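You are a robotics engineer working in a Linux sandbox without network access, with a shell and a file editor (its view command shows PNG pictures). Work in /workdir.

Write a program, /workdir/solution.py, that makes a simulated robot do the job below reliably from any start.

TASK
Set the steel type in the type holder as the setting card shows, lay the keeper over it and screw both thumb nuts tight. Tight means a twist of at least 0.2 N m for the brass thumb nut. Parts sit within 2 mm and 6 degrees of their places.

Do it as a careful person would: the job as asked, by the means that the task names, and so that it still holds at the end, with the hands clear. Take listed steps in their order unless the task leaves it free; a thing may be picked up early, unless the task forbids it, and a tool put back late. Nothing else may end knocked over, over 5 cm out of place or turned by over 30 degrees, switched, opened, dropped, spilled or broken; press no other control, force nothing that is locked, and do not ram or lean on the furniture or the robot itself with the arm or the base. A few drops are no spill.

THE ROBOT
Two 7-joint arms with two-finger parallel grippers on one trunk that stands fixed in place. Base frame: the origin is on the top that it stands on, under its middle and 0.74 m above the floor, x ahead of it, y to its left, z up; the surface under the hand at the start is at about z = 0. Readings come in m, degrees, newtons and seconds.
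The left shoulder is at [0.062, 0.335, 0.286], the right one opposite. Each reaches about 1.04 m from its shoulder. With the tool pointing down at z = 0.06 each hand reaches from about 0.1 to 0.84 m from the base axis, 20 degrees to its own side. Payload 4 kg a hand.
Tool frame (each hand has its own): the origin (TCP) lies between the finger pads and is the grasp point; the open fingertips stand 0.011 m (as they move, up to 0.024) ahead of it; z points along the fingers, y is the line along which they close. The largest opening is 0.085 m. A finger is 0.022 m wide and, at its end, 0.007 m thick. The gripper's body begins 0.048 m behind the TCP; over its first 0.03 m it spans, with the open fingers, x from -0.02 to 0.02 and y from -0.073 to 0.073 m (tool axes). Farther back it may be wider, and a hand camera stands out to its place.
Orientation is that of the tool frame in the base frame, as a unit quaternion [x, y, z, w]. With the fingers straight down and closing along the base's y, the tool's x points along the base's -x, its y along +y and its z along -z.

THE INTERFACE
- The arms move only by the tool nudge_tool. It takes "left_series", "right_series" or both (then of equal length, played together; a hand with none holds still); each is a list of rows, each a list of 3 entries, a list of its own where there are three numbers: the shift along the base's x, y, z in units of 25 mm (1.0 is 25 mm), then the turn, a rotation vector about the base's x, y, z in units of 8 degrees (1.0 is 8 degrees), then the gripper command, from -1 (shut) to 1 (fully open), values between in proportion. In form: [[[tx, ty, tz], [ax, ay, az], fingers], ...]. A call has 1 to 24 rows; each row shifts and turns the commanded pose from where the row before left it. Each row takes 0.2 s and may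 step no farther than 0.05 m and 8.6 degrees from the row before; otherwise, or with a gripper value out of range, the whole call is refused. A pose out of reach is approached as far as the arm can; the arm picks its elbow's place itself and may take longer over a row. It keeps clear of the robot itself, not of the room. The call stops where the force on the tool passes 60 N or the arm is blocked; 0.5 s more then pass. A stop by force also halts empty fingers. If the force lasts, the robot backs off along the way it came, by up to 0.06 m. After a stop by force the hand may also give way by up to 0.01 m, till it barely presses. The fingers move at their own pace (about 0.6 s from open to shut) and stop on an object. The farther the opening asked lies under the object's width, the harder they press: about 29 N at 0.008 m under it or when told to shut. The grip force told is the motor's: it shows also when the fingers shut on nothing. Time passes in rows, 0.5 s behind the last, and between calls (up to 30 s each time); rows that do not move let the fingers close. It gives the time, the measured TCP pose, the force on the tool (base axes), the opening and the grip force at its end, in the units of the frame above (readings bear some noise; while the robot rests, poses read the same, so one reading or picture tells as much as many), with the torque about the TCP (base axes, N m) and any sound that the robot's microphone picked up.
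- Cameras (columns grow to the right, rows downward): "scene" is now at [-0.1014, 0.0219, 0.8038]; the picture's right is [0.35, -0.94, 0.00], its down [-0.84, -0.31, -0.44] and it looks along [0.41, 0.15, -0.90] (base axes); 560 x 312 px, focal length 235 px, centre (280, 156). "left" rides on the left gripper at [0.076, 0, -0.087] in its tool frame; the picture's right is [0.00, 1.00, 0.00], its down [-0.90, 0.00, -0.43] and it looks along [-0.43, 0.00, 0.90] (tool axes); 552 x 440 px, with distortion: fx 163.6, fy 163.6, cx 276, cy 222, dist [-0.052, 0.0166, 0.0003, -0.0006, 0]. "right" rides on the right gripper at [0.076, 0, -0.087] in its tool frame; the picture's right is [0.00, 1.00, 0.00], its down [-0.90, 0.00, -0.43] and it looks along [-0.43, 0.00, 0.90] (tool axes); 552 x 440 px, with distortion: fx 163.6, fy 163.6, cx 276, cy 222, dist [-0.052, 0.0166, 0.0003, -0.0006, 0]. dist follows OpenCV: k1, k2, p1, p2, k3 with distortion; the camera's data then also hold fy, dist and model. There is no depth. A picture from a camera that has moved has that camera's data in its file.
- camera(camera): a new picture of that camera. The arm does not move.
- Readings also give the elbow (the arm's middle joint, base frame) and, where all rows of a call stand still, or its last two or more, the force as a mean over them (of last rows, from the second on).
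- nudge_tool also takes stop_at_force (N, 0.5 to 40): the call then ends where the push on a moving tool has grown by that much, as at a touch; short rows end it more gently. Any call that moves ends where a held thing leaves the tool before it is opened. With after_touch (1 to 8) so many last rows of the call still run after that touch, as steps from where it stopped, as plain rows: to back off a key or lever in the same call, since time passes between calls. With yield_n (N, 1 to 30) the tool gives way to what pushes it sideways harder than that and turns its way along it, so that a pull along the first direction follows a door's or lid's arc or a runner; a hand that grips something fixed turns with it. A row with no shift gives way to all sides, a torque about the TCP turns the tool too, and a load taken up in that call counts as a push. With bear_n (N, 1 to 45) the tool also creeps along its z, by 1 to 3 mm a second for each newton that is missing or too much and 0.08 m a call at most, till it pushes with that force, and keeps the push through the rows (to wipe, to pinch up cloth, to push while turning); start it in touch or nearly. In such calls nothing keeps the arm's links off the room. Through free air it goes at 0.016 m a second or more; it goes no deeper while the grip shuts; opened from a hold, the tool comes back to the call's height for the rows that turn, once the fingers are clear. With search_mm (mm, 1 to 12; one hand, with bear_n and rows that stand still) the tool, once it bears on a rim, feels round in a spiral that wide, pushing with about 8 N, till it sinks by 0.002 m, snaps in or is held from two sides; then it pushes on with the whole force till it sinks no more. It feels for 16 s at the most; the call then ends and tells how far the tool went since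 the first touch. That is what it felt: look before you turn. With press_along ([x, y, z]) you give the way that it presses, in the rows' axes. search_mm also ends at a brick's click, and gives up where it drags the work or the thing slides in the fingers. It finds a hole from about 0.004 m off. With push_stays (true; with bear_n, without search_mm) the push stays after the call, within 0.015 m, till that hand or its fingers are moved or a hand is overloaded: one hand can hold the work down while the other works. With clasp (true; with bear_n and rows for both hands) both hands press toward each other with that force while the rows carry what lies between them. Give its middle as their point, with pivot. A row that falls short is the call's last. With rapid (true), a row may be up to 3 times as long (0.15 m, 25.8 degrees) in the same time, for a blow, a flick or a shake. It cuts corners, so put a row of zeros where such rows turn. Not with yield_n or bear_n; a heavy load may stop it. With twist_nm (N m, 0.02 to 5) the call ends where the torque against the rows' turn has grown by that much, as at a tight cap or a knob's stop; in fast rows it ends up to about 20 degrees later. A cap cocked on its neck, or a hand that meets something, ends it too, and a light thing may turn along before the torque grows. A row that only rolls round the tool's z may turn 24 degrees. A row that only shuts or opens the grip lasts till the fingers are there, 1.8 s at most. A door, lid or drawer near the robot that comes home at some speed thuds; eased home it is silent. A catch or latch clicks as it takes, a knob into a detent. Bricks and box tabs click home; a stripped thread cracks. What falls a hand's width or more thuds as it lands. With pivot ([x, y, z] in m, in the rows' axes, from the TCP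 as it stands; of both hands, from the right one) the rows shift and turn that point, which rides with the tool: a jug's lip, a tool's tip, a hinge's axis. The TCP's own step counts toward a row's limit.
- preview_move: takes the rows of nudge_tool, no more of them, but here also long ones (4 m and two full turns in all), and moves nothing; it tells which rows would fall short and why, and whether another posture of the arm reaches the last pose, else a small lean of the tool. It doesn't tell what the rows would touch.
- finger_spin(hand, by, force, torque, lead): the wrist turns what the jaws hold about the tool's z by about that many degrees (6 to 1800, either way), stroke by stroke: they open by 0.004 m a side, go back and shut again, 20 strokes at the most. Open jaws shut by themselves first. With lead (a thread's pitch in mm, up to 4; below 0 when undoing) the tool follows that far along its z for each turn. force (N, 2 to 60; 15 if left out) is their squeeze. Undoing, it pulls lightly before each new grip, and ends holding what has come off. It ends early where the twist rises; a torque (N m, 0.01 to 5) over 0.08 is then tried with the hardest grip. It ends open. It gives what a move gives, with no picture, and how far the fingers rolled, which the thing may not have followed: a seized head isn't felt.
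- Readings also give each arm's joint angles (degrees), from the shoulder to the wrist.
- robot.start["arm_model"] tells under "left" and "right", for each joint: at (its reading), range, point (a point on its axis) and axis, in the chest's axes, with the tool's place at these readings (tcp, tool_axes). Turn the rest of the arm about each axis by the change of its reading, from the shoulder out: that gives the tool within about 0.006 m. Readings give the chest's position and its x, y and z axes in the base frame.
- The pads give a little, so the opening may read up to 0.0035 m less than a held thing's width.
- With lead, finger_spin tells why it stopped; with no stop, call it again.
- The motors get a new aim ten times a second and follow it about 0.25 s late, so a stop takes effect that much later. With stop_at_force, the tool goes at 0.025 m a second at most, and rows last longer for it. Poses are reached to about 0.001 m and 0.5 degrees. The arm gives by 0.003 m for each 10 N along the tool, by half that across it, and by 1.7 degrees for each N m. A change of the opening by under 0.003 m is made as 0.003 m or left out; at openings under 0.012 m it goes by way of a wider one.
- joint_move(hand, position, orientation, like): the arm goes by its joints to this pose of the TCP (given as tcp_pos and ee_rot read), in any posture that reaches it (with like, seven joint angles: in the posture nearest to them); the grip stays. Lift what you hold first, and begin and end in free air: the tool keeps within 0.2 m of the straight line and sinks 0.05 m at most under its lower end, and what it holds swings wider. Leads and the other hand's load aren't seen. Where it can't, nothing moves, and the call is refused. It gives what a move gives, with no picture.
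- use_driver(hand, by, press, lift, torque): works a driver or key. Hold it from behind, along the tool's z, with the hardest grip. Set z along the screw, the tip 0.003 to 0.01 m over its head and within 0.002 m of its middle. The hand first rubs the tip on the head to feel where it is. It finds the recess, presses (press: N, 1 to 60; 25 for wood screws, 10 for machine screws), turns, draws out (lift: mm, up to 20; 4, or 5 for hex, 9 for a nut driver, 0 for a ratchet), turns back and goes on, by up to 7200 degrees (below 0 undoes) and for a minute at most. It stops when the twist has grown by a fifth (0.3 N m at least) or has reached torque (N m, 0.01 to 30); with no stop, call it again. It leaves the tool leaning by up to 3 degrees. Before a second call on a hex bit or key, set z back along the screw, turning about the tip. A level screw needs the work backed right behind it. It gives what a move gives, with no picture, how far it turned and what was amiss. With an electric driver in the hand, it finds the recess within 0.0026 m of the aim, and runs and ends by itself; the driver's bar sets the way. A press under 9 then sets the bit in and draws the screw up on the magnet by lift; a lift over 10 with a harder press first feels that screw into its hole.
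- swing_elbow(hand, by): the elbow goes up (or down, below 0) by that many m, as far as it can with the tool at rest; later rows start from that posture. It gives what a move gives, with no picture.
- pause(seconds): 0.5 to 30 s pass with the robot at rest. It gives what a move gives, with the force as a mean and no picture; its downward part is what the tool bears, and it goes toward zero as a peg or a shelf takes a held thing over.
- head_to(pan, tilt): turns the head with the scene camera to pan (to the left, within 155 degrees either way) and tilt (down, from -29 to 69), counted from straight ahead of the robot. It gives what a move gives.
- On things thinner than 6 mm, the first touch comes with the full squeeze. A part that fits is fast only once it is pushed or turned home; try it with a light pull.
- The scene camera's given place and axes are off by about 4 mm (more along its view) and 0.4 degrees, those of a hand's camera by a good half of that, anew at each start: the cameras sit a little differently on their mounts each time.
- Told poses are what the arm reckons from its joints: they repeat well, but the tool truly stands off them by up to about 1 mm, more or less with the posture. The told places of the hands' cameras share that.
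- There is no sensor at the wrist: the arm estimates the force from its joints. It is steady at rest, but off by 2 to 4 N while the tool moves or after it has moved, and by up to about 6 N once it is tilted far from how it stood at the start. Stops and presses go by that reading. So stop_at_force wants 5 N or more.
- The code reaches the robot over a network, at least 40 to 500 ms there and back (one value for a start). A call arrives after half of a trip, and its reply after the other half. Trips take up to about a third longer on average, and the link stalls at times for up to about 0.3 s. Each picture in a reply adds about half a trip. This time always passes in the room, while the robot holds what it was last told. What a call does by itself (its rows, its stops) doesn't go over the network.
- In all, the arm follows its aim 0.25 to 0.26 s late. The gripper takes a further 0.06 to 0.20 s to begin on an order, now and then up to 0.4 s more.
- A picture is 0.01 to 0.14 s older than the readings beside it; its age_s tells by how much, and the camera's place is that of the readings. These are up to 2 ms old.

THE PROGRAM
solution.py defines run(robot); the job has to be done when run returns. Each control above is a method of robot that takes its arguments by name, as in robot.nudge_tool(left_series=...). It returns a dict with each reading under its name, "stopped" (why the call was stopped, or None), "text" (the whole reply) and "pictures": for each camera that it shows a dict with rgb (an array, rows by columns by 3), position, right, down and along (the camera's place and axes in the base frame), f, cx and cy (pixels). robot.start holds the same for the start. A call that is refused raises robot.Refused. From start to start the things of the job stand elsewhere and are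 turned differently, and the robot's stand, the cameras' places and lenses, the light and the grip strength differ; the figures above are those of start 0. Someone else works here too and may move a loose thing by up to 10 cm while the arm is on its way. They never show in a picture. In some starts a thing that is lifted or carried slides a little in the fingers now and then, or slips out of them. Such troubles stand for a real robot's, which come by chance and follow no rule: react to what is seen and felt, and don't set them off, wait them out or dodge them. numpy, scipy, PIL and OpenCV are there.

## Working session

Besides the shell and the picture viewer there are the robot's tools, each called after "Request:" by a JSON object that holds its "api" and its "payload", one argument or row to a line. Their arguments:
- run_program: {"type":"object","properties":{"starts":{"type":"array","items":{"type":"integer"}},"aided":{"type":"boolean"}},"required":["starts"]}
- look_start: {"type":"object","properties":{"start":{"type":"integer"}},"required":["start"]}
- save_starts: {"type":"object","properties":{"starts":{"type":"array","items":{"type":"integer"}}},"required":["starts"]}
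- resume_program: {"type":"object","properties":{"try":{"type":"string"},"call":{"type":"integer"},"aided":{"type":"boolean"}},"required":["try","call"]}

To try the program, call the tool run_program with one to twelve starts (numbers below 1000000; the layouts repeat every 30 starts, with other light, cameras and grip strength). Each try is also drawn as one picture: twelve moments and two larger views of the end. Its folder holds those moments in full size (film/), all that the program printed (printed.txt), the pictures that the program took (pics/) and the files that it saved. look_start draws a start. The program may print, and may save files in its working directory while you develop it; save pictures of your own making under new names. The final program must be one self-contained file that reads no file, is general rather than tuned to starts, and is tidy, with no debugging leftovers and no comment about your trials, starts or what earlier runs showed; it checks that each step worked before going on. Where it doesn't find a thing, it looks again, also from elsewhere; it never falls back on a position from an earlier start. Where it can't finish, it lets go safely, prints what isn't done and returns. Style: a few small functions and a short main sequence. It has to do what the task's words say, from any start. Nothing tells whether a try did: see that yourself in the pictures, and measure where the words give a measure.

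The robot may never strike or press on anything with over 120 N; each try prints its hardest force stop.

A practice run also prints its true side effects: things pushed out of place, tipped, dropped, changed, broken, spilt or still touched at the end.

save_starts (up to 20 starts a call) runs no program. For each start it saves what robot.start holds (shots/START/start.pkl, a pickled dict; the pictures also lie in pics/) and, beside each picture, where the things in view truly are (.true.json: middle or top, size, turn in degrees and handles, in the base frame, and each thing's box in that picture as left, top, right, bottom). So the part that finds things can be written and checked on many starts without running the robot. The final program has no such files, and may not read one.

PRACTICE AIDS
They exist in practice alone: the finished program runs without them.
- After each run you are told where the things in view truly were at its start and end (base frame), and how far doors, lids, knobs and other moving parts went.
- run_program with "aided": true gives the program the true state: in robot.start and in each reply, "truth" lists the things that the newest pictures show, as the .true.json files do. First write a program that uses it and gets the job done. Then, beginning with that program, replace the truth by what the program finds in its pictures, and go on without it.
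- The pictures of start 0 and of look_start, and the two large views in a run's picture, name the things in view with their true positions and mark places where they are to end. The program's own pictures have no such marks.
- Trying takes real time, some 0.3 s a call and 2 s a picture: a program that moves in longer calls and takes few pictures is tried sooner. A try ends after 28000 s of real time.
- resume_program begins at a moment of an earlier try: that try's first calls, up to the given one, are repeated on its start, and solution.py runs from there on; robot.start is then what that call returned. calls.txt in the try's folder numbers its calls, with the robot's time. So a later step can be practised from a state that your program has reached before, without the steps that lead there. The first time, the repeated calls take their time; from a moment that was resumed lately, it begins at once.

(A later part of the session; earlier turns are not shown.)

```bash
cd /workdir && cat src/rescue.py src/job.py
```

```text
# ---------------------------------------------------------------- parts that have fallen
# A border is an array of rows, each of four vectors: a point on an edge, the direction in which the
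# picture gets brighter there, and the normals of the faces that must be seen and not seen for that.

Solid = namedtuple("Solid", "metal contrast alike filling border")


def prism_border(corners, low, high, ends=(-1, 1), gap=0.004):
    """The border of an upright prism with these corners (anticlockwise), as it shows against a brighter ground."""
    corners = np.c_[corners, np.zeros(len(corners))]
    sides = np.roll(corners, -1, axis=0) - corners
    normals, rows = unit(np.cross(sides, UP)), []
    for corner, side, normal, earlier in zip(corners, sides, normals, np.roll(normals, 1, axis=0)):
        edges = [(corner + low * UP, (high - low) * UP, earlier)]
        edges += [(corner + (high if end > 0 else low) * UP, side, end * UP) for end in ends]
        for start, edge, other in edges:
            count = max(1, round(norm(edge) / gap))
            for point in start + (np.arange(count)[:, None] + 0.5) / count * edge:
                rows += [[point, unit(normal + other), *faces] for faces in ((normal, other), (other, normal))]
    return np.array(rows)


def box_border(width, depth, *heights, **options):
    return prism_border(np.array([[1, 1], [-1, 1], [-1, -1], [1, -1]]) * [width / 2, depth / 2], *heights, **options)


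def label_border():
    """The border of the pale label on the front of a type."""
    front = frame([0, -TYPE.size[1] / 2, 0.0215], Rotation.from_euler("x", 90, degrees=True).as_matrix())
    return np.array([[place_points(front, row[:3]), -front[:3, :3] @ row[3:], front[:3, 2], -front[:3, 2]]
                     for row in rectangle(0.0086, 0.0086, 0, corner=0.001)[::2]])


def filling(shape, cell, is_solid):
    points = voxels(shape.size, cell).reshape(-1, 3) + shape.size * UP / 2
    return points[is_solid(*abs(points.T))]


SOLIDS = {
    TYPE: Solid("steel", "unlike_steel", {TYPE: 0.0, HOLE: 0.5},
                filling(TYPE, 0.003, lambda x, y, z: (z < 0.028) | (y < 0.0063)),
                np.r_[box_border(0.012, 0.017, 0, 0.028), box_border(0.012, 0.0126, 0.028, 0.038, [1]), label_border()]),
    NUT: Solid("brass", "blue", {NUT: 0.0, KEEPER: 0.5},
               filling(NUT, 0.0035, lambda x, y, z: np.hypot(x, y) < np.where(z < 0.006, 0.009, 0.013)),
               prism_border(circle(0.0137, 0, 16)[:, :2], 0.006, 0.016, gap=0.006)),
    KEEPER: Solid("brass", "blue", {NUT: 0.0},
                  filling(KEEPER, 0.005, lambda x, y, z: (x > 0.082) | (y > 0.007)),
                  box_border(0.24, 0.034, 0, 0.005, gap=0.012))}


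def look_round(bench, place, radius, nearest, slant):
    """Pictures of the surroundings of a place, from above and from four sides."""
    ring = place + circle(radius, 0, 6)[:, :3]
    ways = [UP] + [unit(UP + slant * out) for out in circle(1, 0, 4)[:, 3:] @ spin(bench.chance.uniform(0, 90))]
    return [view for toward in ways for view in bench.views(ring, toward, nearest, 1)]


def pixel_weights(view, things, alike):
    """How much each pixel counts: less if it shows one of these things, whose shapes look alike."""
    weights = np.ones_like(view.light)
    for thing in sorted(things, key=lambda thing: -alike[thing.shape]):
        top = thing.corners(0.001)
        pixels = view.project(np.r_[top, top - thing.where[:3, 2] * thing.shape.size[2]])
        cv2.fillConvexPoly(weights, cv2.convexHull(pixels.round().astype(np.int32)), alike[thing.shape])
    return weights


def in_sight(view, points, things):
    """Which points lie in a picture and not behind these things."""
    clear = view.shows(view.project(points))
    for thing in things:
        below = (thing.corners()[:, 2].max() - points[..., 2:]) / (view.origin[2] - points[..., 2:])
        clear &= (below[..., 0] < 0) | (thing.distance(points + (view.origin - points) * below) > 0.001)
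    return clear


def pixel_values(channel, pixels):
    return map_coordinates(channel, np.moveaxis(pixels[..., ::-1], -1, 0), order=1)


class Space:
    """The space over a place on the bench as some pictures show it, into which a part can be fitted."""

    def __init__(self, bench, views, part, place, reach, cell):
        self.views, self.size, self.solid, self.cell = views, part.shape.size, SOLIDS[part.shape], cell
        self.points = voxels([2 * reach, 2 * reach, 0.084], cell) + [*place[:2], 0.036]
        holes = [Thing(HOLE, frame((mouth - seat[2, 3]) * UP) @ seat) for seat, mouth in bench.seats]
        near = [other for other in bench.others(part) + holes if other.distance(place) < 1.5 * reach + 0.04]
        alike = [other for other in near if other.shape in self.solid.alike]
        unlike = [other for other in near if other not in alike + holes]
        self.masks = [pixel_weights(view, alike, self.solid.alike) for view in views]
        self.values = np.mean([
            in_sight(view, self.points, unlike) * pixel_values(mask * (2.5 * getattr(view, self.solid.metal) - 1.5),
                                                               view.project(self.points))
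            for view, mask in zip(views, self.masks)], axis=0)
        to_robot = norm(self.points[..., None, :2] - COLUMNS[:, :2], axis=-1) - COLUMNS[:, 2]
        taken = (self.points[..., 2] < 0) | (to_robot.min(-1) < 0.035)
        for other in near:
            if other.shape in (HOLDER, BLOCK, HOLE):
                taken[other.distance(self.points) < (0 if other.shape is HOLE else -0.002)] = other.shape is not HOLE
        self.values[taken] = -1

    def filled(self, frames, blur):
        """For each frame, how well the shape's inside is of its metal."""
        inside = frames[:, None, :3, 3] + (self.solid.filling - self.size * UP / 2) @ frames[:, :3, :3].transpose(0, 2, 1)
        cells = np.moveaxis(inside - self.points[0, 0, 0], -1, 0) / self.cell
        return map_coordinates(gaussian_filter(self.values, blur / self.cell), cells, order=1, cval=-1).mean(1)

    def bordered(self, frames, blur):
        """For each frame, how clearly the shape's border shows."""
        point, way, seen, unseen = np.moveaxis(np.einsum("nij,bkj->nbki", frames[:, :3, :3], self.solid.border), 2, 0)
        point, total = point + (frames[:, :3, 3] - frames[:, :3, 2] * self.size[2] / 2)[:, None], 0
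        for view, mask in zip(self.views, self.masks):
            toward = unit(view.origin - point)
            which, row = np.nonzero((np.sum(toward * seen, -1) > 0.1) & (np.sum(toward * unseen, -1) < 0.1))
            dim, bright = (view.project(point[which, row] + side * (0.001 + blur) * way[which, row]) for side in (-1, 1))
            rise = np.subtract(*(pixel_values(getattr(view, self.solid.contrast), at) for at in (bright, dim)))
            weight = view.shows(dim) * pixel_values(mask, dim)
            total += np.bincount(which, weight * (np.tanh(rise / 0.3) - 0.25), len(frames))
        return 8 * total / len(self.views) / len(self.solid.border)

    def fit(self, frames, steps, level=False):
        """Improve guesses of the shape's middle frame by ever smaller random changes; returns the best with its score."""
        chance, size = np.random.default_rng(0), self.size
        for step in steps:
            scores = self.filled(frames, 0.3 * step) + self.bordered(frames, 0.4 * step)
            frames = frames[np.argsort(-scores)[:25].repeat(10)]
            by = chance.normal(size=(len(frames), 6)) * step * (np.arange(len(frames)) % 10 > 0)[:, None]
            turn = by[:, 3:] / np.sqrt(size @ size - size ** 2) * (abs(frames[:, 2, :3]) if level else 1)
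            frames[:, :3, 3] += np.einsum("nij,nj->ni", frames[:, :3, :3], by[:, :3] * np.sqrt(size / size.min()) / 2)
            frames[:, :3, :3] = frames[:, :3, :3] @ Rotation.from_rotvec(turn).as_matrix()
        return scores.max(), frames[0]

    def finds(self, count):
        """Fits at the places that are most of the metal, the best first."""
        blurred, found = gaussian_filter(self.values, 0.003 / self.cell), []
        for _ in range(count):
            peak = self.points[np.unravel_index(blurred.argmax(), blurred.shape)]
            blurred[norm((self.points - peak)[..., :2], axis=-1) < 0.022] = -1
            starts = np.array([frame(peak, turn) for turn in Rotation.random(1000, 0).as_matrix()])
            found.append(self.fit(starts, np.geomspace(0.012, 0.001, 14)))
        return sorted(found, key=lambda fit: -fit[0])

    def refine(self, middle):
        """The best fit among the ways up in which the shape looks much the same; a low and level one is likelier."""
        upmost = middle[:3, abs(middle[2, :3]).argmax()]
        levelling = Rotation.align_vectors([UP * upmost[2]], [upmost])[0].as_matrix()
        fits = []
        for axes, level in ((middle[:3, :3], False), (levelling @ middle[:3, :3], True)):
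            for way in Rotation.from_euler("ZX", [[turn, flip] for turn in range(0, 360, 90) for flip in (0, 180)], True):
                score, found = self.fit(frame(middle[:3, 3], axes @ way.as_matrix())[None], np.geomspace(.006, .0003, 10), level)
                fits.append((score + 0.12 * level - 10 * found[2, 3], found))
        return max(fits, key=lambda fit: fit[0])[1]


def find_standing(bench, views, piece, place):
    """The frame, its last one or a free seat near a place, in which pictures from several sides show a type's glyph."""
    others = [other for other in bench.others(piece) if other.shape is TYPE]
    for where in [piece.where] + [seat for seat, _ in bench.seats]:
        if norm((where[:3, 3] - place) * FLAT) < 0.04 and not any(other.bears(Thing(TYPE, where)) for other in others):
            if sum(find_glyph(view, piece.glyph, where, 0.0025)[0] > SAME_GLYPH for view in views) >= 0.6 * len(views):
                return where
    return None


def settle(bench, views, part, middle):
    """A part's frame from the fit of its middle, with what is known of how such a part can lie."""
    shape, others = part.shape, bench.others(part)
    on_stud = shape is NUT and any(other.shape is POST and other.bears(Thing(shape, middle)) for other in others)
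    if middle[2, 2] < 0 and (shape is KEEPER or on_stud):
        middle = moved(middle, [0, 0, 2 * WAIST[shape] - shape.size[2], 180, 0, 0])
    found = Thing(shape, moved(middle, -shape.size * UP / 2))
    if found.upright and shape is not TYPE:
        found.where = align(views, shape.edge, shape.outline, found.where, [0.002, 0.002, 0.003, 0, 0, 1])[0]
    sunk = [other.corners()[0, 2] - found.lowest for other in others if other.bears(found)] + [-found.lowest]
    return frame(max([0.0] + [depth for depth in sunk if depth < 0.004]) * UP) @ found.where


def look_closely(bench, part, place):
    """Look for a part at a place from close by, twice if in doubt, and note its frame; returns whether it is there."""
    shape, views, reach = part.shape, [], part.shape.size.max() / 2 + 0.025
    for least in (0.85, 0.5):
        views += look_round(bench, place, reach - 0.01, 0.125, 0.9)
        if len(views) < 3:
            continue
        standing = find_standing(bench, views, part, place) if shape is TYPE else None
        if standing is not None:
            part.where = standing
            return True
        space = Space(bench, views, part, place, reach + 0.01, 0.0025 if shape is KEEPER else 0.0015)
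        middle = space.refine(space.finds(3)[0][1])
        scores = np.r_[space.bordered(middle[None], 0), space.filled(middle[None], 0)]
        if scores.min() < 0.12 or np.max(abs(middle[:2, 3] - place[:2])) > reach - 0.005:
            break
        if scores.min() > 0.2 and scores.sum() > least:
            part.where = settle(bench, views, part, middle)
            return True
    return False


def look_for(bench, part):
    """Find out where and which way up a part lies, in ever wider circles round where it last was."""
    for base in [bench.holder] + bench.blocks:
        if base.distance(part.middle) < 0.15 or base is bench.holder:
            locate(bench, base)
    last = part.middle * FLAT
    if look_closely(bench, part, last + min(part.middle[2], 0.03) * UP):
        return
    for place in last + np.r_[[[0, 0, 0]], circle(0.16, 0, 5)[:, :3]]:
        views = look_round(bench, place, 0.12, 0.2, 0.5)
        finds = Space(bench, views, part, place, part.shape.size.max() / 2 + 0.13, 0.003).finds(8) if views else []
        if any(score > 0.5 and look_closely(bench, part, middle[:3, 3]) for score, middle in finds[:2]):
            return
    raise Trouble(f"a {part.shape.name} has fallen and is not to be found")


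# ---------------------------------------------------------------- the job

TWIST = 0.25                         # N m
THREAD_PITCH = 1.25                  # mm
NUT_SEATED = KEEPER_SEATED + KEEPER.size[2]


def pocket(bench, index):
    return moved(bench.holder.where, POCKETS[index])


def is_set(bench, index):
    miss = inv(pocket(bench, index)) @ bench.line[index].where
    return norm(miss[:3, 3]) < 0.005 and min(miss[0, 0], miss[2, 2]) > 0.95


def check_type(bench, view, index):
    piece = bench.line[index]
    if find_glyph(view, piece.glyph, pocket(bench, index), 0.003)[0] < SAME_GLYPH:
        bench.take_up(piece)
        raise Trouble("a piece of type does not stand in its pocket")


def set_line(bench):
    """Set the type that the card shows, first all that the working arm can take, and check the line."""
    def needs_other_arm(index):
        piece = bench.line[index]
        ways = options(bench, piece, [pocket(bench, index)], grips(piece, SEAT_LEANS[TYPE]))
        return not ways or ways[0].arm is not bench.busy

    missing = [index for index in range(len(POCKETS)) if not is_set(bench, index)]
    for index in sorted(missing, key=lambda index: (bench.line[index] is not bench.in_work, needs_other_arm(index))):
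        arm = fetch(bench, bench.line[index], [pocket(bench, index)], bench.holder)
        let_go(arm)
        check_type(bench, arm.look(), index)
    view = locate(bench, bench.holder)
    for index in range(len(POCKETS)):
        check_type(bench, view, index)


def seats_on_holder(bench, place, step):
    return [moved(bench.holder.where, [*place, 0, 0, turn]) for turn in range(0, 360, step)]


def keeper_is_seated(bench):
    """Whether the keeper lies level on the studs' bosses, by what is known of it."""
    miss = inv(bench.holder.where) @ moved(bench.keeper.where, -KEEPER_SEATED * UP)
    return np.all(abs(miss[:3, 3]) < 0.003) and min(abs(miss[0, 0]), miss[2, 2]) > np.cos(np.radians(1.5))


def lay_keeper(bench):
    keeper, holder = bench.keeper, bench.holder
    if bench.in_work is not keeper:
        bench.take_up(keeper)
        locate(bench, keeper)
    if not keeper_is_seated(bench):
        let_go(fetch(bench, keeper, seats_on_holder(bench, KEEPER_SEATED * UP, 180), holder))
    laid = keeper.where
    for view in bench.views(np.r_[holder.corners(0.01), keeper.corners()]):
        holder.where = align([view], HOLDER.edge, HOLDER.outline, holder.where, FLAT_SPREAD)[0]
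        keeper.where, fit = align([view], KEEPER.edge, KEEPER.outline, laid, [0.003, 0.003, 0.004, 0, 2, 1])
        if fit > KEEPER.fit and keeper_is_seated(bench):
            return
    raise Trouble("the keeper does not lie flat over the type")


def spin_nut(arm, by):
    """Turn the nut stroke by stroke along its thread; returns whether that ended early."""
    arm.reply = arm.robot.finger_spin(hand=arm.side, by=by, force=15 if by > 0 else 40,
                                      torque=TWIST if by > 0 else 0.5, lead=np.sign(by) * THREAD_PITCH)
    arm.aim, arm.opening = arm.tool, arm.width if arm.width > NUT.size[0] + 0.005 else 0.0
    return bool(arm.reply["stopped"])


def resists_twist(arm, grip, roll):
    """Turn the nut on with the hardest grip; returns whether the twist then rises as at a tight nut.

    Each stroke begins at the pose grip, in which the wrist's last joint stands at roll.
    """
    for twist in (1.0, 1.0, TWIST):
        rolled = arm.roll - roll
        rolled += wrap(arm.pose[3] - grip[3] - rolled)
        arm.go([grip + [0, 0, 0, turn, 0] for turn in np.linspace(rolled, 0, 4)])
        arm.set_opening(0.0)
        arm.play(arm.rows(grip + [0, 0, 0, -60, 0], 1.0, 4.0), twist_nm=twist)
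        arm.aim, resisted = arm.tool, bool(arm.reply["stopped"]) and abs(arm.width - NUT.size[0]) < 0.004
        arm.set_opening(NUT.size[0] + 0.015)
    return resisted


def tighten(arm):
    """Spin the nut in the fingers down its stud; returns whether it came tight on the keeper."""
    above, roll = arm.load_height - NUT_SEATED, arm.roll
    seated, arm.part = raised(arm.pose, arm.tool[2, 3] - arm.pose[2] - above), None
    for _ in range(6):
        turns = above * 1000 / THREAD_PITCH
        stopped = spin_nut(arm, min(1800, 360 * turns + 240) if turns > 0.1 else 720)
        above = arm.pose[2] - seated[2]
        if stopped and above > 0.0055:
            return False
        if (stopped or above < 0) and resists_twist(arm, seated, roll):
            return True
    return False


def take_off(arm, nut):
    """Undo the nut till it is free in the fingers."""
    for _ in range(9):
        spin_nut(arm, -1800)
        if not arm.opening:
            arm.part = nut
            return
    raise DeadEnd("a thumb nut can be neither tightened nor undone")


def start_nut(bench, nut, stud):
    """Set a nut on its stud, or take hold of it where it already sits there; returns the arm."""
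    miss = place_points(inv(bench.holder.where), nut.place) - stud
    if not (nut.upright and norm(miss[:2]) < 0.004 and -0.015 < miss[2] < -0.0015):
        return fetch(bench, nut, seats_on_holder(bench, stud, 20), bench.keeper)
    way = approach(bench, options(bench, nut, [nut.where], grips(nut, [0])))
    if not way:
        raise Trouble("the thumb nut on its stud cannot be reached")
    grasp(nut, way)
    return way.arm


def screw_nuts(bench):
    def cost(pairs):
        ways = [options(bench, nut, seats_on_holder(bench, stud, 20), grips(nut, [0])) for nut, stud in pairs]
        return sum(found[0].cost if found else 1000 for found in ways)

    if bench.to_screw is None:
        bench.to_screw = min(list(zip(bench.nuts, STUDS)), list(zip(bench.nuts[::-1], STUDS)), key=cost)
    while bench.to_screw:
        nut, stud = bench.to_screw[0]
        if bench.in_work is not nut:
            bench.take_up(nut)
            locate(bench, nut)
        arm = start_nut(bench, nut, stud)
        nut.where = moved(bench.holder.where, [*stud[:2], NUT_SEATED])
        if not tighten(arm):
            take_off(arm, nut)
            raise Trouble("a thumb nut does not come tight")
        bench.in_work, bench.to_screw = None, bench.to_screw[1:]
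        arm.rise_to(TRAVEL_HEIGHT)


def persist(bench, step):
    """Do a step; after a mishap clear the hand, look for the part in work and take the step up again."""
    bench.in_work = None
    for attempt in range(12):
        try:
            if attempt:
                clear_hand(bench)
            if bench.in_work:
                look_for(bench, bench.in_work)
            return step(bench)
        except Trouble as trouble:
            reason = str(trouble)
    raise DeadEnd(reason)


def withdraw(bench):
    try:
        clear_hand(bench)
        if bench.busy:
            bench.busy.park()
    except (Trouble, bench.robot.Refused) as trouble:
        print(f"The hand could not be withdrawn: {trouble}.")


def run(robot):
    bench = Bench(robot)
    steps = [(survey, "finding the parts"), (choose_type, "reading the card"), (set_line, "setting the type"),
             (lay_keeper, "laying the keeper"), (screw_nuts, "screwing the thumb nuts tight")]
    try:
        while steps:
            persist(bench, steps[0][0])
            steps.pop(0)
    except (DeadEnd, robot.Refused) as trouble:
        print(f"Stopped: {trouble}. Not done: {', '.join(name for _, name in steps)}.")
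    withdraw(bench)
```

```bash
cd /workdir && cat src/handling.py src/bench.py
```

```text
# ---------------------------------------------------------------- taking and placing

Way = namedtuple("Way", "cost pick start width opening arm place goal", defaults=[None] * 3)
LIFT = 0.06
STEEPEST = 0.72                   # the sine of the steepest line along which a part can be pinched

# Pinches: turn of the hand on the part, depth of the fingertips under its top, its width there, play, cost.
PINCHES = {
    TYPE: [(turn, 0.008, 0.012, 0.009, 18) if turn % 180 else (turn, 0.018, 0.017, 0.015, 0) for turn in range(0, 360, 90)],
    KEEPER: [(turn, depth, 0.034, play, cost) for turn in (0, 180)
             for depth, play, cost in ((0.008, 0.016, 0), (0.008, 0.008, 20), (0.004, 0.012, 60))],
    NUT: [(turn, 0.0095, 0.027, play, cost) for turn in range(0, 360, 20) for play, cost in ((0.016, 0), (0.008, 20))]}
WAIST = {TYPE: 0.018, KEEPER: 0.0025, NUT: 0.011}      # where along its axis a fallen part is taken
SEAT_LEANS, TURNING_LEANS = {TYPE: range(-36, 37, 4), KEEPER: [0], NUT: [0]}, range(-64, 65, 8)
# Heights of a part's underside: where it meets its seat, under which it has likely and surely entered, the lowest.
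ENTRY = {TYPE: (0.0228, 0.0195, 0.018, 0.014), KEEPER: (0.053, 0.04, 0.04, 0.034), NUT: (0.053, 0.0512, 0.0495, 0.044)}
SPIN_STROKE = [-45, -90, -135, -175]


def finger_points(pose, opening):
    """Points on the outside of the fingers."""
    return place_points(tool_frame(pose), [
        [x, side * (opening / 2 + out), tip_ahead(opening) - back] for x in (-0.011, 0, 0.011) for side in (-1, 1)
        for back, out in ((0, 0), (0, 0.008), (0.012, 0.014), (0.025, 0.02), (0.04, 0.03))])


def squared_up(part, across):
    """A part's frame once pads that close along a direction have levelled that, and the hand's yaw for it."""
    return turned(part, across, across * FLAT), np.degrees(np.arctan2(-across[0], across[1]))


def grips(part, leans):
    """The proper pinches of a part with these leans of the hand."""
    floor, ways = 0.001 + (0.0 if part.shape is KEEPER else max(0.0, part.lowest)), []
    for turn, depth, width, play, cost in PINCHES[part.shape]:
        across = part.where[:3, :3] @ spin(turn)[:, 1]
        if abs(across[2]) > STEEPEST:
            continue
        start, yaw = squared_up(part, across)
        height, under, inward = ((part.shape.size[2] - depth, 0, 1e-4) if part.upright
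                                 else (WAIST[part.shape], 0.006, 1.5e-4))
        for lean in leans:
            pose, side = np.r_[place_points(start, height * UP) - under * UP, yaw, lean], np.sign(lean)
            corner = side * spin(yaw)[:, 0] * (0.011 - inward * abs(lean))      # the pads' lowest corner
            pose = shifted(pose, corner + tool_axes(pose) @ [0.011 * side, 0, -tip_ahead(width)])
            pose[2] += max(0.0, floor - finger_points(pose, width)[:, 2].min())
            ways.append(Way(cost + 100 * abs(across[2]), pose, start, width, width + play))
    return ways


def odd_grips(part, chance):
    """Pinches for a part in a tight place: along any of its axes, off its middle, shallow or with little play."""
    points = place_points(part.where, [point * [1, 1, height] for point in part.shape.outline[:, :3]
                                       for height in np.linspace(0, 1, 14)])
    lines = [(spin(pinch[0])[:, 1], pinch[2]) for pinch in PINCHES[part.shape]]
    lines += [(side * UP, part.shape.size[2]) for side in (-1, 1)]
    lines = [(across, width) for line, width in lines if abs((across := part.where[:3, :3] @ line)[2]) < STEEPEST]
    ways = []
    for _ in range(3000):
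        (across, width), tip = lines[chance.integers(len(lines))], points[chance.integers(len(points))]
        start, yaw = squared_up(part, across)
        pose = np.r_[tip + spin(yaw)[:, 0] * chance.uniform(-0.008, 0.008), yaw, chance.normal(0, 18)]
        x, y, z = place_points(inv(tool_frame(pose)), points).T
        pose = shifted(pose, tool_axes(pose) @ [0, (y.min() + y.max()) / 2, -tip_ahead(width)])
        under_pads, play = (abs(x) < 0.009) & (z < -0.003), chance.uniform(0.005, 0.014)
        if under_pads.any() and np.ptp(y[under_pads]) > np.ptp(y) - 0.0005 and finger_points(pose, width)[:, 2].min() > 0:
            off_middle = abs(np.mean(x)) / part.shape.size.max() ** 0.5
            cost = 400 * off_middle + 5000 * max(0, 0.009 + z[under_pads].min()) + 3000 * (0.014 - play)
            ways.append(Way(cost, pose, start, width, np.ptp(y) + play))
    return ways


def placings(held, goals):
    """Those of some frames to which a hand can bring what it holds, each with the hand's pose there."""
    tools = np.reshape(goals, (-1, 4, 4)) @ inv(held)
    usable = (abs(tools[:, 2, 1]) < 0.1) & (tools[:, 2, 2] < -0.35)
    return [(goals[i], hand_pose(tools[i])) for i in np.flatnonzero(usable)]


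def options(bench, part, goals, pinches):
    """The ways to take a part to one of some frames with the best of these pinches, the best first."""
    reach = part.shape.size.max() / 2 + 0.08
    others = [other for other in bench.others(bench.in_work) if other is not part and other.distance(part.middle) < reach]
    clear, ways = [], []
    for way in pinches:
        fingers = np.vstack([finger_points(way.pick, opening) for opening in (way.opening, way.width)])
        gap = min((other.distance(fingers).min() for other in others), default=1.0)
        if gap > 0:
            clear.append(way._replace(cost=way.cost + 5000 * max(0, 0.006 - gap)))
    for way in sorted(clear, key=lambda way: way.cost)[:120]:
        ways += [way._replace(cost=way.cost + max(abs(way.pick[4]), abs(place[4])), place=place, goal=goal)
                 for goal, place in placings(inv(tool_frame(way.pick)) @ way.start, goals)]
    if not ways:
        return []
    stations = np.array([[way.pick, way.place] for way in ways])
    strokes = SPIN_STROKE if part.shape is NUT and goals[0][2, 3] > KEEPER_SEATED else []
    poses = np.hstack([stations, raised(stations, LIFT)] + [stations[:, 1:] + [0, 0, 0, turn, 0] for turn in strokes])
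    found = []
    for arm in bench.arms:
        rolls = abs(arm.posture(poses.reshape(-1, 5))[2]).reshape(len(ways), -1).max(1)
        found += [way._replace(arm=arm, cost=way.cost + 1500 * max(0, 0.012 - margin) + 0.15 * max(0, roll - 90))
                  for way, margin, roll in zip(ways, arm.margin(poses), rolls) if margin > 0]
    return sorted(found, key=lambda way: way.cost)


def approach(bench, ways):
    """Bring a hand over a part by the first way that the arm can follow to its end; None if there is none."""
    for way in ways[:25]:
        arm = way.arm
        bench.use(arm)
        arm.rise_to(TRAVEL_HEIGHT)
        there, on = arm.route(arm.pose, over(way.pick)), arm.route(over(way.pick), over(way.place))
        if there is not None and on is not None and arm.in_reach(
                np.vstack([there[::3], there[-1], way.pick, there[-1], on[::3], on[-1], way.place])):
            arm.opening = way.opening
            arm.go(there)
            return way
    return None


def over(pose):
    return raised(pose, max(LIFT, TRAVEL_HEIGHT - pose[2]))


def confirm(view, part):
    """A part's frame as a close picture shows it; None if it is not there."""
    if part.shape is TYPE:
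        likeness, where = find_glyph(view, part.glyph, part.where, 0.005)
        return where if likeness > SAME_GLYPH else None
    where, fit = align([view], part.shape.edge, part.shape.outline, part.where, FLAT_SPREAD)
    return where if fit > part.shape.fit else None


def grasp(part, way):
    """Close the fingers on the part under the hand."""
    arm = way.arm
    arm.go(raised(way.pick, 0.035), 0.0125)
    where = confirm(arm.look(), Thing(part.shape, way.start, part.glyph)) if part.upright else way.start
    if where is None:
        raise Trouble(f"the {part.shape.name} is no longer where it was")
    pick, part.where = hand_pose(where @ inv(way.start) @ tool_frame(way.pick)), where
    arm.go(raised(pick, 0.03), 0.008)
    arm.steer(np.zeros(3), pick[:3], [0.02, 0.008, 0.0])
    held = inv(arm.tool) @ part.where
    if abs(arm.set_opening(0.0) - way.width) > 0.004:
        raise Trouble(f"the fingers did not close on the {part.shape.name}")
    arm.part, arm.held = part, held


def see_held(views, part, held):
    """How a part sits in the fingers, as a frame in the tool frame; None if that cannot be seen."""
    if part.shape is TYPE:
        return see_held_type(views, part.glyph, held)
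    spread = [0.001, 0.001, 0.002, 1, 3, 1] if part.shape is KEEPER else [0.001, 0.001, 0.001, 0, 0, 0]
    held, fit = align(views, part.shape.edge, part.shape.outline, held, spread, 8.0, held=True)
    return held if fit > (KEEPER.fit if part.shape is KEEPER else 0.35) else None


def take_aim(bench, arm, base, seat):
    """Measure the held part and what it is to go on in the same two pictures."""
    middles = arm.viewpoints(base.corners(0.006), UP, 0.13, hand_pose(base.where @ seat @ inv(arm.held)),
                             np.linspace(-0.108, 0.108, 7)[:, None] * base.where[:3, 0], share=0.5)
    pairs = [[shifted(middle, side * tool_axes(middle)[:, 1]) for side in (-0.04, 0.04)] for middle in middles[:200]]
    for pair in [pair for pair in pairs if arm.margin(pair) > 0][:12:3]:
        views = [arm.look() for side in pair if arm.try_travel(side)]
        if arm.width < 0.006:
            raise Trouble("a part slipped out of the fingers")
        if len(views) < 2:
            continue
        where, fit = align(views, base.shape.edge, base.shape.outline, base.where, [.003, .003, .001, 0, 0, 1], 3.0)
        held = see_held(views, arm.part, arm.held)
        if fit <= base.shape.fit:
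            find_again(bench, bench.holder, views)
        elif held is not None:
            bench.shift(base, where)
            arm.held = held
            return
    raise Trouble(f"the {arm.part.shape.name} in the hand and the {base.shape.name} cannot be made out")


def hover(arm, goal):
    """Bring the held part to just above a frame."""
    arm.travel(raised(hand_pose(goal @ inv(arm.held)), 0.045))
    arm.steer(arm.held[:3, 3], goal[:3, 3], [0.027, 0.012, 0.003])


def insert(bench, arm, base, goal):
    """Lower the held part onto its seat on the base till it has entered."""
    seat = inv(base.where) @ goal
    arm.go(over(arm.pose), 0.02)
    arm.travel(over(hand_pose(goal @ inv(arm.held))))
    mouth, likely, surely, lowest = ENTRY[arm.part.shape]
    for _ in range(3):
        take_aim(bench, arm, base, seat)
        goal = base.where @ seat
        hover(arm, moved(goal, (mouth - goal[2, 3]) * UP))
        arm.feel_down(lowest)
        if arm.load_height > surely:
            arm.feel_round()
        if arm.load_height < likely:
            arm.part.where = goal
            return
        arm.go(raised(arm.pose, 0.045), 0.01)
    raise Trouble(f"the {arm.part.shape.name} does not go onto its seat")


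def let_go(arm):
    arm.set_opening(arm.width + 0.011)
    arm.part = None
    arm.go(raised(arm.pose, 0.045), 0.015)


def free_spots(bench, part):
    """Frames in which a part can stand on the bare mat, the nearest to the holder first."""
    places = sorted(lattice(0.48, 1.2, 0.04).reshape(-1, 3) + MIDDLE, key=lambda place: norm(place - bench.holder.place))
    spots = [flat_frame(*place, yaw) for place in places for yaw in range(0, 360, 45)]
    rims = np.array([place_points(spot, part.shape.outline[::3, :3])[:, :2] for spot in spots])
    return [spot for spot, room in zip(spots, bench.arms[0].clutter.query(rims)[0].min(1)) if room > 0.04][:600:5]


def on_its_side(shape, spot):
    """The frames in which a shape lies on a spot, tipped over to the front."""
    tipped = moved(moved(spot, shape.size[2] / 2 * np.array([0, 1, 0])), [0, 0, 0, 90, 0, 0])
    sides = [moved(tipped, [0, 0, 0, 0, 0, turn]) for turn in sorted({pinch[0] for pinch in PINCHES[shape]})]
    return [frame(-Thing(shape, side).lowest * UP) @ side for side in sides]


def put_down(arm, spots):
    """Set the held part down in the first of these frames that the arm can reach."""
    arm.go(over(arm.pose) if arm.pose[2] < TRAVEL_HEIGHT else arm.pose, 0.02)
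    for spot, place in placings(arm.held, spots):
        if arm.margin([place, over(place)]) > 0 and arm.try_travel(over(place)):
            lowest = min(0.0, finger_points(place, arm.width)[:, 2].min())
            hover(arm, frame((0.005 - lowest) * UP) @ spot)
            arm.feel_down(-0.006, 5.0)
            arm.part.where = spot
            return let_go(arm)
    raise Trouble(f"there is no free spot for the {arm.part.shape.name}")


def stopovers(bench, part, goals):
    """Frames on the mat that bring a part nearer to its goals, with the pinches to take it there; the best first."""
    def leads_on(where, onward, leans):
        there = Thing(part.shape, where)
        return bool(options(bench, there, onward, grips(there, leans)))

    shape, spots, proper = part.shape, free_spots(bench, part), grips(part, TURNING_LEANS)
    handy = [spot for spot in spots if leads_on(spot, goals[::3], [0])]
    yield handy, proper
    if part.where[2, 2] > STEEPEST or shape is KEEPER:
        yield handy, odd_grips(part, bench.chance)
        yield spots, proper + odd_grips(part, bench.chance)
        return
    yield spots, proper
    lying = [on_its_side(shape, spot) for spot in spots]
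    lying = [side for sides in lying if leads_on(sides[0], handy[:20] or spots, [-40, -32, 40, 48]) for side in sides]
    yield lying, proper
    upside_down = [moved(spot, [0, 0, shape.size[2], 180, 0, 0]) for spot in spots]
    yield lying if part.where[2, 2] > -STEEPEST else upside_down, odd_grips(part, bench.chance)


def fetch(bench, part, goals, base):
    """Take a part and lower it onto one of some frames on the base; returns the arm that still holds it.

    A part that cannot go there from where it lies is first moved to a free spot and stood up.
    """
    for _ in range(5):
        bench.take_up(part)
        upright = part.upright
        way = upright and approach(bench, options(bench, part, goals, grips(part, SEAT_LEANS[part.shape])))
        if way:
            grasp(part, way)
            insert(bench, way.arm, base, way.goal)
            return way.arm
        for spots, pinches in stopovers(bench, part, goals):
            way = approach(bench, options(bench, part, spots, pinches))
            if way:
                break
        else:
            break
        grasp(part, way)
        put_down(way.arm, [way.goal] + spots)
        if not (upright and part.upright):
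            look_for(bench, part)
    raise Trouble(f"no hand can take the {part.shape.name} to its place")


def clear_hand(bench):
    """After a mishap, put down what is still held and lift the hand clear."""
    arm = bench.busy
    if arm is None:
        return
    arm.reply = bench.robot.pause(seconds=1.0)
    if arm.part and arm.width > 0.006:
        spots = free_spots(bench, arm.part)
        put_down(arm, spots + [side for spot in spots for side in on_its_side(arm.part.shape, spot)])
    elif arm.part:
        arm.part.where, arm.part = arm.tool @ arm.held, None
    if not arm.opening:
        arm.set_opening(arm.width + 0.011)
    arm.rise_to(TRAVEL_HEIGHT)


# ---------------------------------------------------------------- finding things

MIDDLE, AREA = np.array([0.33, 0.0, 0.0]), (0.66, 1.36)      # the part of the bench within the arms' reach
FLAT_SPREAD = [0.005, 0.005, 0, 0, 0, 3]


def varied(poses, apart=40):
    """Those of the poses whose yaw differs well from that of all earlier ones."""
    chosen = []
    while len(poses):
        chosen.append(poses[0])
        poses = poses[abs(wrap(poses[:, 3] - poses[0, 3])) > apart]
    return chosen


class Bench:
    """The two arms, of which one works at a time, and what is known of the things before them."""

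    def __init__(self, robot):
        self.robot = robot
        self.arms = [Arm(robot, side) for side in ("left", "right")]
        self.busy = self.card = self.holder = self.keeper = self.clutter = self.in_work = None
        self.blocks, self.rest, self.nuts, self.line, self.spare = [], [], [], [], []
        self.to_screw = None      # pairs of a nut and its stud
        self.chance = np.random.default_rng(0)

    @property
    def things(self):
        return [self.holder, self.keeper] + self.blocks + self.nuts + self.line + self.spare

    @property
    def seats(self):
        """The frames of all slots and pockets for type, each with the height of its mouth."""
        return [(moved(base.where, seat), base.shape.size[2]) for base in self.blocks + [self.holder]
                for seat in (SLOTS if base.shape is BLOCK else POCKETS)]

    def others(self, part):
        """All that stands on the bench apart from one part."""
        posts = [Thing(POST, moved(self.holder.where, stud * FLAT)) for stud in STUDS]
        return [thing for thing in self.things if thing is not part] + self.rest + posts

    def take_up(self, part):
        """Begin work on a part: the arms have to keep clear of all else."""
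        self.in_work = part
        tops = [place_points(other.where, voxels(other.shape.size, 0.005).reshape(-1, 3)) for other in self.others(part)]
        for arm in self.arms:
            arm.clutter = cKDTree(np.vstack([self.clutter] + tops)[:, :2])

    def use(self, arm):
        if self.busy and (self.busy is not arm or arm.bent_back):
            self.busy.park()
        self.busy = arm
        if self.holder is not None and not arm.lens.calibrated:
            calibrate(self, arm)

    def views(self, points, toward=UP, nearest=0.15, count=3):
        """Pictures of these points, taken one by one from different places, the best first."""
        around = Rotation.align_vectors([toward], [UP])[0].apply(np.r_[circle(0.06, 0, 6), circle(0.12, 0, 6)][:, :3])
        for offsets in (np.zeros((1, 3)), around):
            options = [(pose[2] + 0.03 * (arm is not self.busy) + 0.02 * rank, arm, pose) for arm in self.arms
                       for rank, pose in enumerate(varied(arm.viewpoints(points, toward, nearest, offsets=offsets)))]
            for _, arm, pose in sorted(options, key=lambda option: option[0])[:4]:
                self.use(arm)
                if arm.try_travel(pose):
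                    yield arm.look()
                    count -= 1
                    if not count:
                        return

    def shift(self, thing, where):
        """Note a thing's new frame; what stands in or on it has gone along."""
        change = where @ inv(thing.where)
        for other in self.things:
            if thing.shape in (HOLDER, BLOCK) and other is not thing and thing.bears(other):
                other.where = change @ other.where
        thing.where = where


def survey(bench):
    """Look over the bench from above the boards till everything is found."""
    for arm in bench.arms:
        arm.rise_to(0.31, 0.04)
    for arm in bench.arms:
        arm.park()
    views = []
    for bearing, turn, lean in ((-30, -140, 12), (5, -140, 12), (-52, -128, 5), (-15, -100, 20)):
        for arm in bench.arms:
            bench.use(arm)
            if arm.try_travel(arm.from_polar([bearing * arm.sign, 0.42, 0.31, turn * arm.sign, lean])):
                views.append(arm.look())
        if views and take_stock(bench, views):
            return
    raise Trouble("the card, the holder, the keeper, two type blocks and two nuts were not all found")


def take_stock(bench, views):
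    def best(shape, count, z=0.0, area=AREA):
        return [Thing(shape, where) for where in search(views, shape, MIDDLE + z * UP, area, count)]

    boards = best(BOARD, 2, area=(0.75, 1.8))
    holder, keeper, blocks = best(HOLDER, 1), best(KEEPER, 1, KEEPER_ON_REST), best(BLOCK, 2)
    nuts = [nut for nut in best(NUT, 6) if not any(other.bears(nut) for other in blocks + keeper)]
    likeness = [max(find_row(view, board.where)[0] for view in views) for board in boards]
    if not (holder and keeper and len(blocks) == 2 and len(nuts) >= 2 and max(likeness, default=0) > 0.15):
        return False
    (bench.holder,), (bench.keeper,), bench.blocks, bench.nuts = holder, keeper, blocks, nuts[:2]
    bench.card = boards[int(np.argmax(likeness))].where
    mat = cv2.medianBlur(footprint(views, NUT, MIDDLE, AREA, 0.005)[1].astype(np.float32), 3)
    bench.clutter = lattice(*AREA, 0.005)[mat < 0.2] + MIDDLE
    under = moved(bench.keeper.where, -KEEPER_ON_REST * UP)
    bench.rest = [Thing(REST_PLATE, under)] + [Thing(REST_BAR, moved(under, [x, 0, 0])) for x in (-0.07, 0.07)]
    face = lattice(*BOARD.size[:2], 0.01).reshape(-1, 3) + [0, BOARD.size[1] / 2, 0]
    for arm in bench.arms:
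        arm.boards = cKDTree(np.vstack([place_points(board.where @ BOARD_FACE, face) for board in boards]))
    return True


def find_again(bench, thing, views, reach=0.13):
    """Search pictures for a thing near where it was; returns whether it was found."""
    shape = thing.shape
    rivals = [other for other in bench.things if other is not thing and other.shape.colour == shape.colour
              and other.shape is not TYPE]
    side = 2 * reach + shape.size[0] + 0.03
    for where in search(views, shape, thing.place, (side, side), 3, 0.003):
        if not any(other.bears(Thing(shape, where)) for other in rivals):
            if abs(wrap(heading(where) - heading(thing.where))) > 90:
                where = moved(where, [0, 0, 0, 0, 0, 180])
            where, fit = align(views, shape.edge, shape.outline, where, FLAT_SPREAD)
            if fit > shape.fit:
                bench.shift(thing, where)
                return True
    return False


def locate(bench, thing):
    """Look at a thing from above, and farther round if it is not there; returns the picture."""
    for border, reach in ((0.01, 0.05), (0.1, 0.13)):
        for view in bench.views(thing.corners(border), count=2):
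            if find_again(bench, thing, [view], reach):
                return view
    raise Trouble(f"the {thing.shape.name} is not to be found")


def calibrate(bench, arm):
    """Learn how a hand's camera is mounted by seeing the holder from several sides."""
    for nearest in (0.15, 0.22):
        offsets = lattice(0.25, 0.15, 0.05).reshape(-1, 3) @ bench.holder.where[:3, :3].T
        poses = varied(arm.viewpoints(bench.holder.corners(0.012), nearest=nearest, offsets=offsets))[:6]
        views = [arm.look() for pose in sorted(poses, key=lambda pose: arm.to_polar(pose)[3]) if arm.try_travel(pose)]
        if not views:
            return
        where, fit = bench.holder.where, 0.0
        for reach in (8.0, 3.0):
            where, fit = align(views, "warm", HOLDER.outline, where, [.01, .01, 0, 0, 0, 3], reach, calibrate=True)
        if fit > 0.7:
            bench.shift(bench.holder, where)
            arm.lens.calibrated = True
            return
        arm.lens.mount = np.zeros(7)
        find_again(bench, bench.holder, views[-1:])
    raise Trouble(f"the {arm.side} camera does not show the holder clearly")


def read_card(bench):
    """The glyphs for the pockets, from left to right."""
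    row = moved(bench.card @ BOARD_FACE, [0, ROW_HEIGHT, 0])
    corners = place_points(row, [[u, v, 0] for u in np.linspace(-0.21, 0.21, 7) for v in (-0.04, 0.04)])
    for view in bench.views(corners, place_points(row, unit(np.array([0, 0.4, 1]))) - row[:3, 3], 0.2, count=5):
        glyphs = read_glyphs(view, bench.card)
        if glyphs:
            return glyphs
    raise Trouble("the setting card cannot be read")


def read_block(view, block, glyphs):
    """For each slot of a block, the likeness and frame of its type, taken for each of the glyphs."""
    both_ways = [[[find_glyph(view, glyph, moved(where, slot), 0.0025) for glyph in glyphs] for slot in SLOTS]
                 for where in (block.where, moved(block.where, [0, 0, 0, 0, 0, 180]))]
    return max(both_ways, key=lambda slots: sum(max(found[0] for found in slot) for slot in slots))


def choose_type(bench):
    """Find the piece of type for each glyph on the card; the spare pieces are noted as things, too."""
    glyphs = read_card(bench)
    for attempt in range(3):
        slots = []
        for block in bench.blocks:
            for view in bench.views(block.corners(0.012) + 0.025 * UP, nearest=0.125 + 0.01 * attempt):
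                if find_again(bench, block, [view]):
                    slots += read_block(view, block, glyphs)
                    break
            else:
                locate(bench, block)
        likeness = np.array([[found[0] for found in slot] for slot in slots]).reshape(-1, len(glyphs))
        wanted, chosen = linear_sum_assignment(-likeness.T)
        if len(slots) == 2 * len(SLOTS) and likeness[chosen, wanted].min() > SAME_GLYPH:
            bench.line = [Thing(TYPE, slots[slot][i][1], glyphs[i]) for i, slot in zip(wanted, chosen)]
            bench.spare = [Thing(TYPE, max(slot, key=lambda found: found[0])[1])
                           for i, slot in enumerate(slots) if i not in chosen]
            return
    raise Trouble("the type that the card asks for is not all to be found")
```

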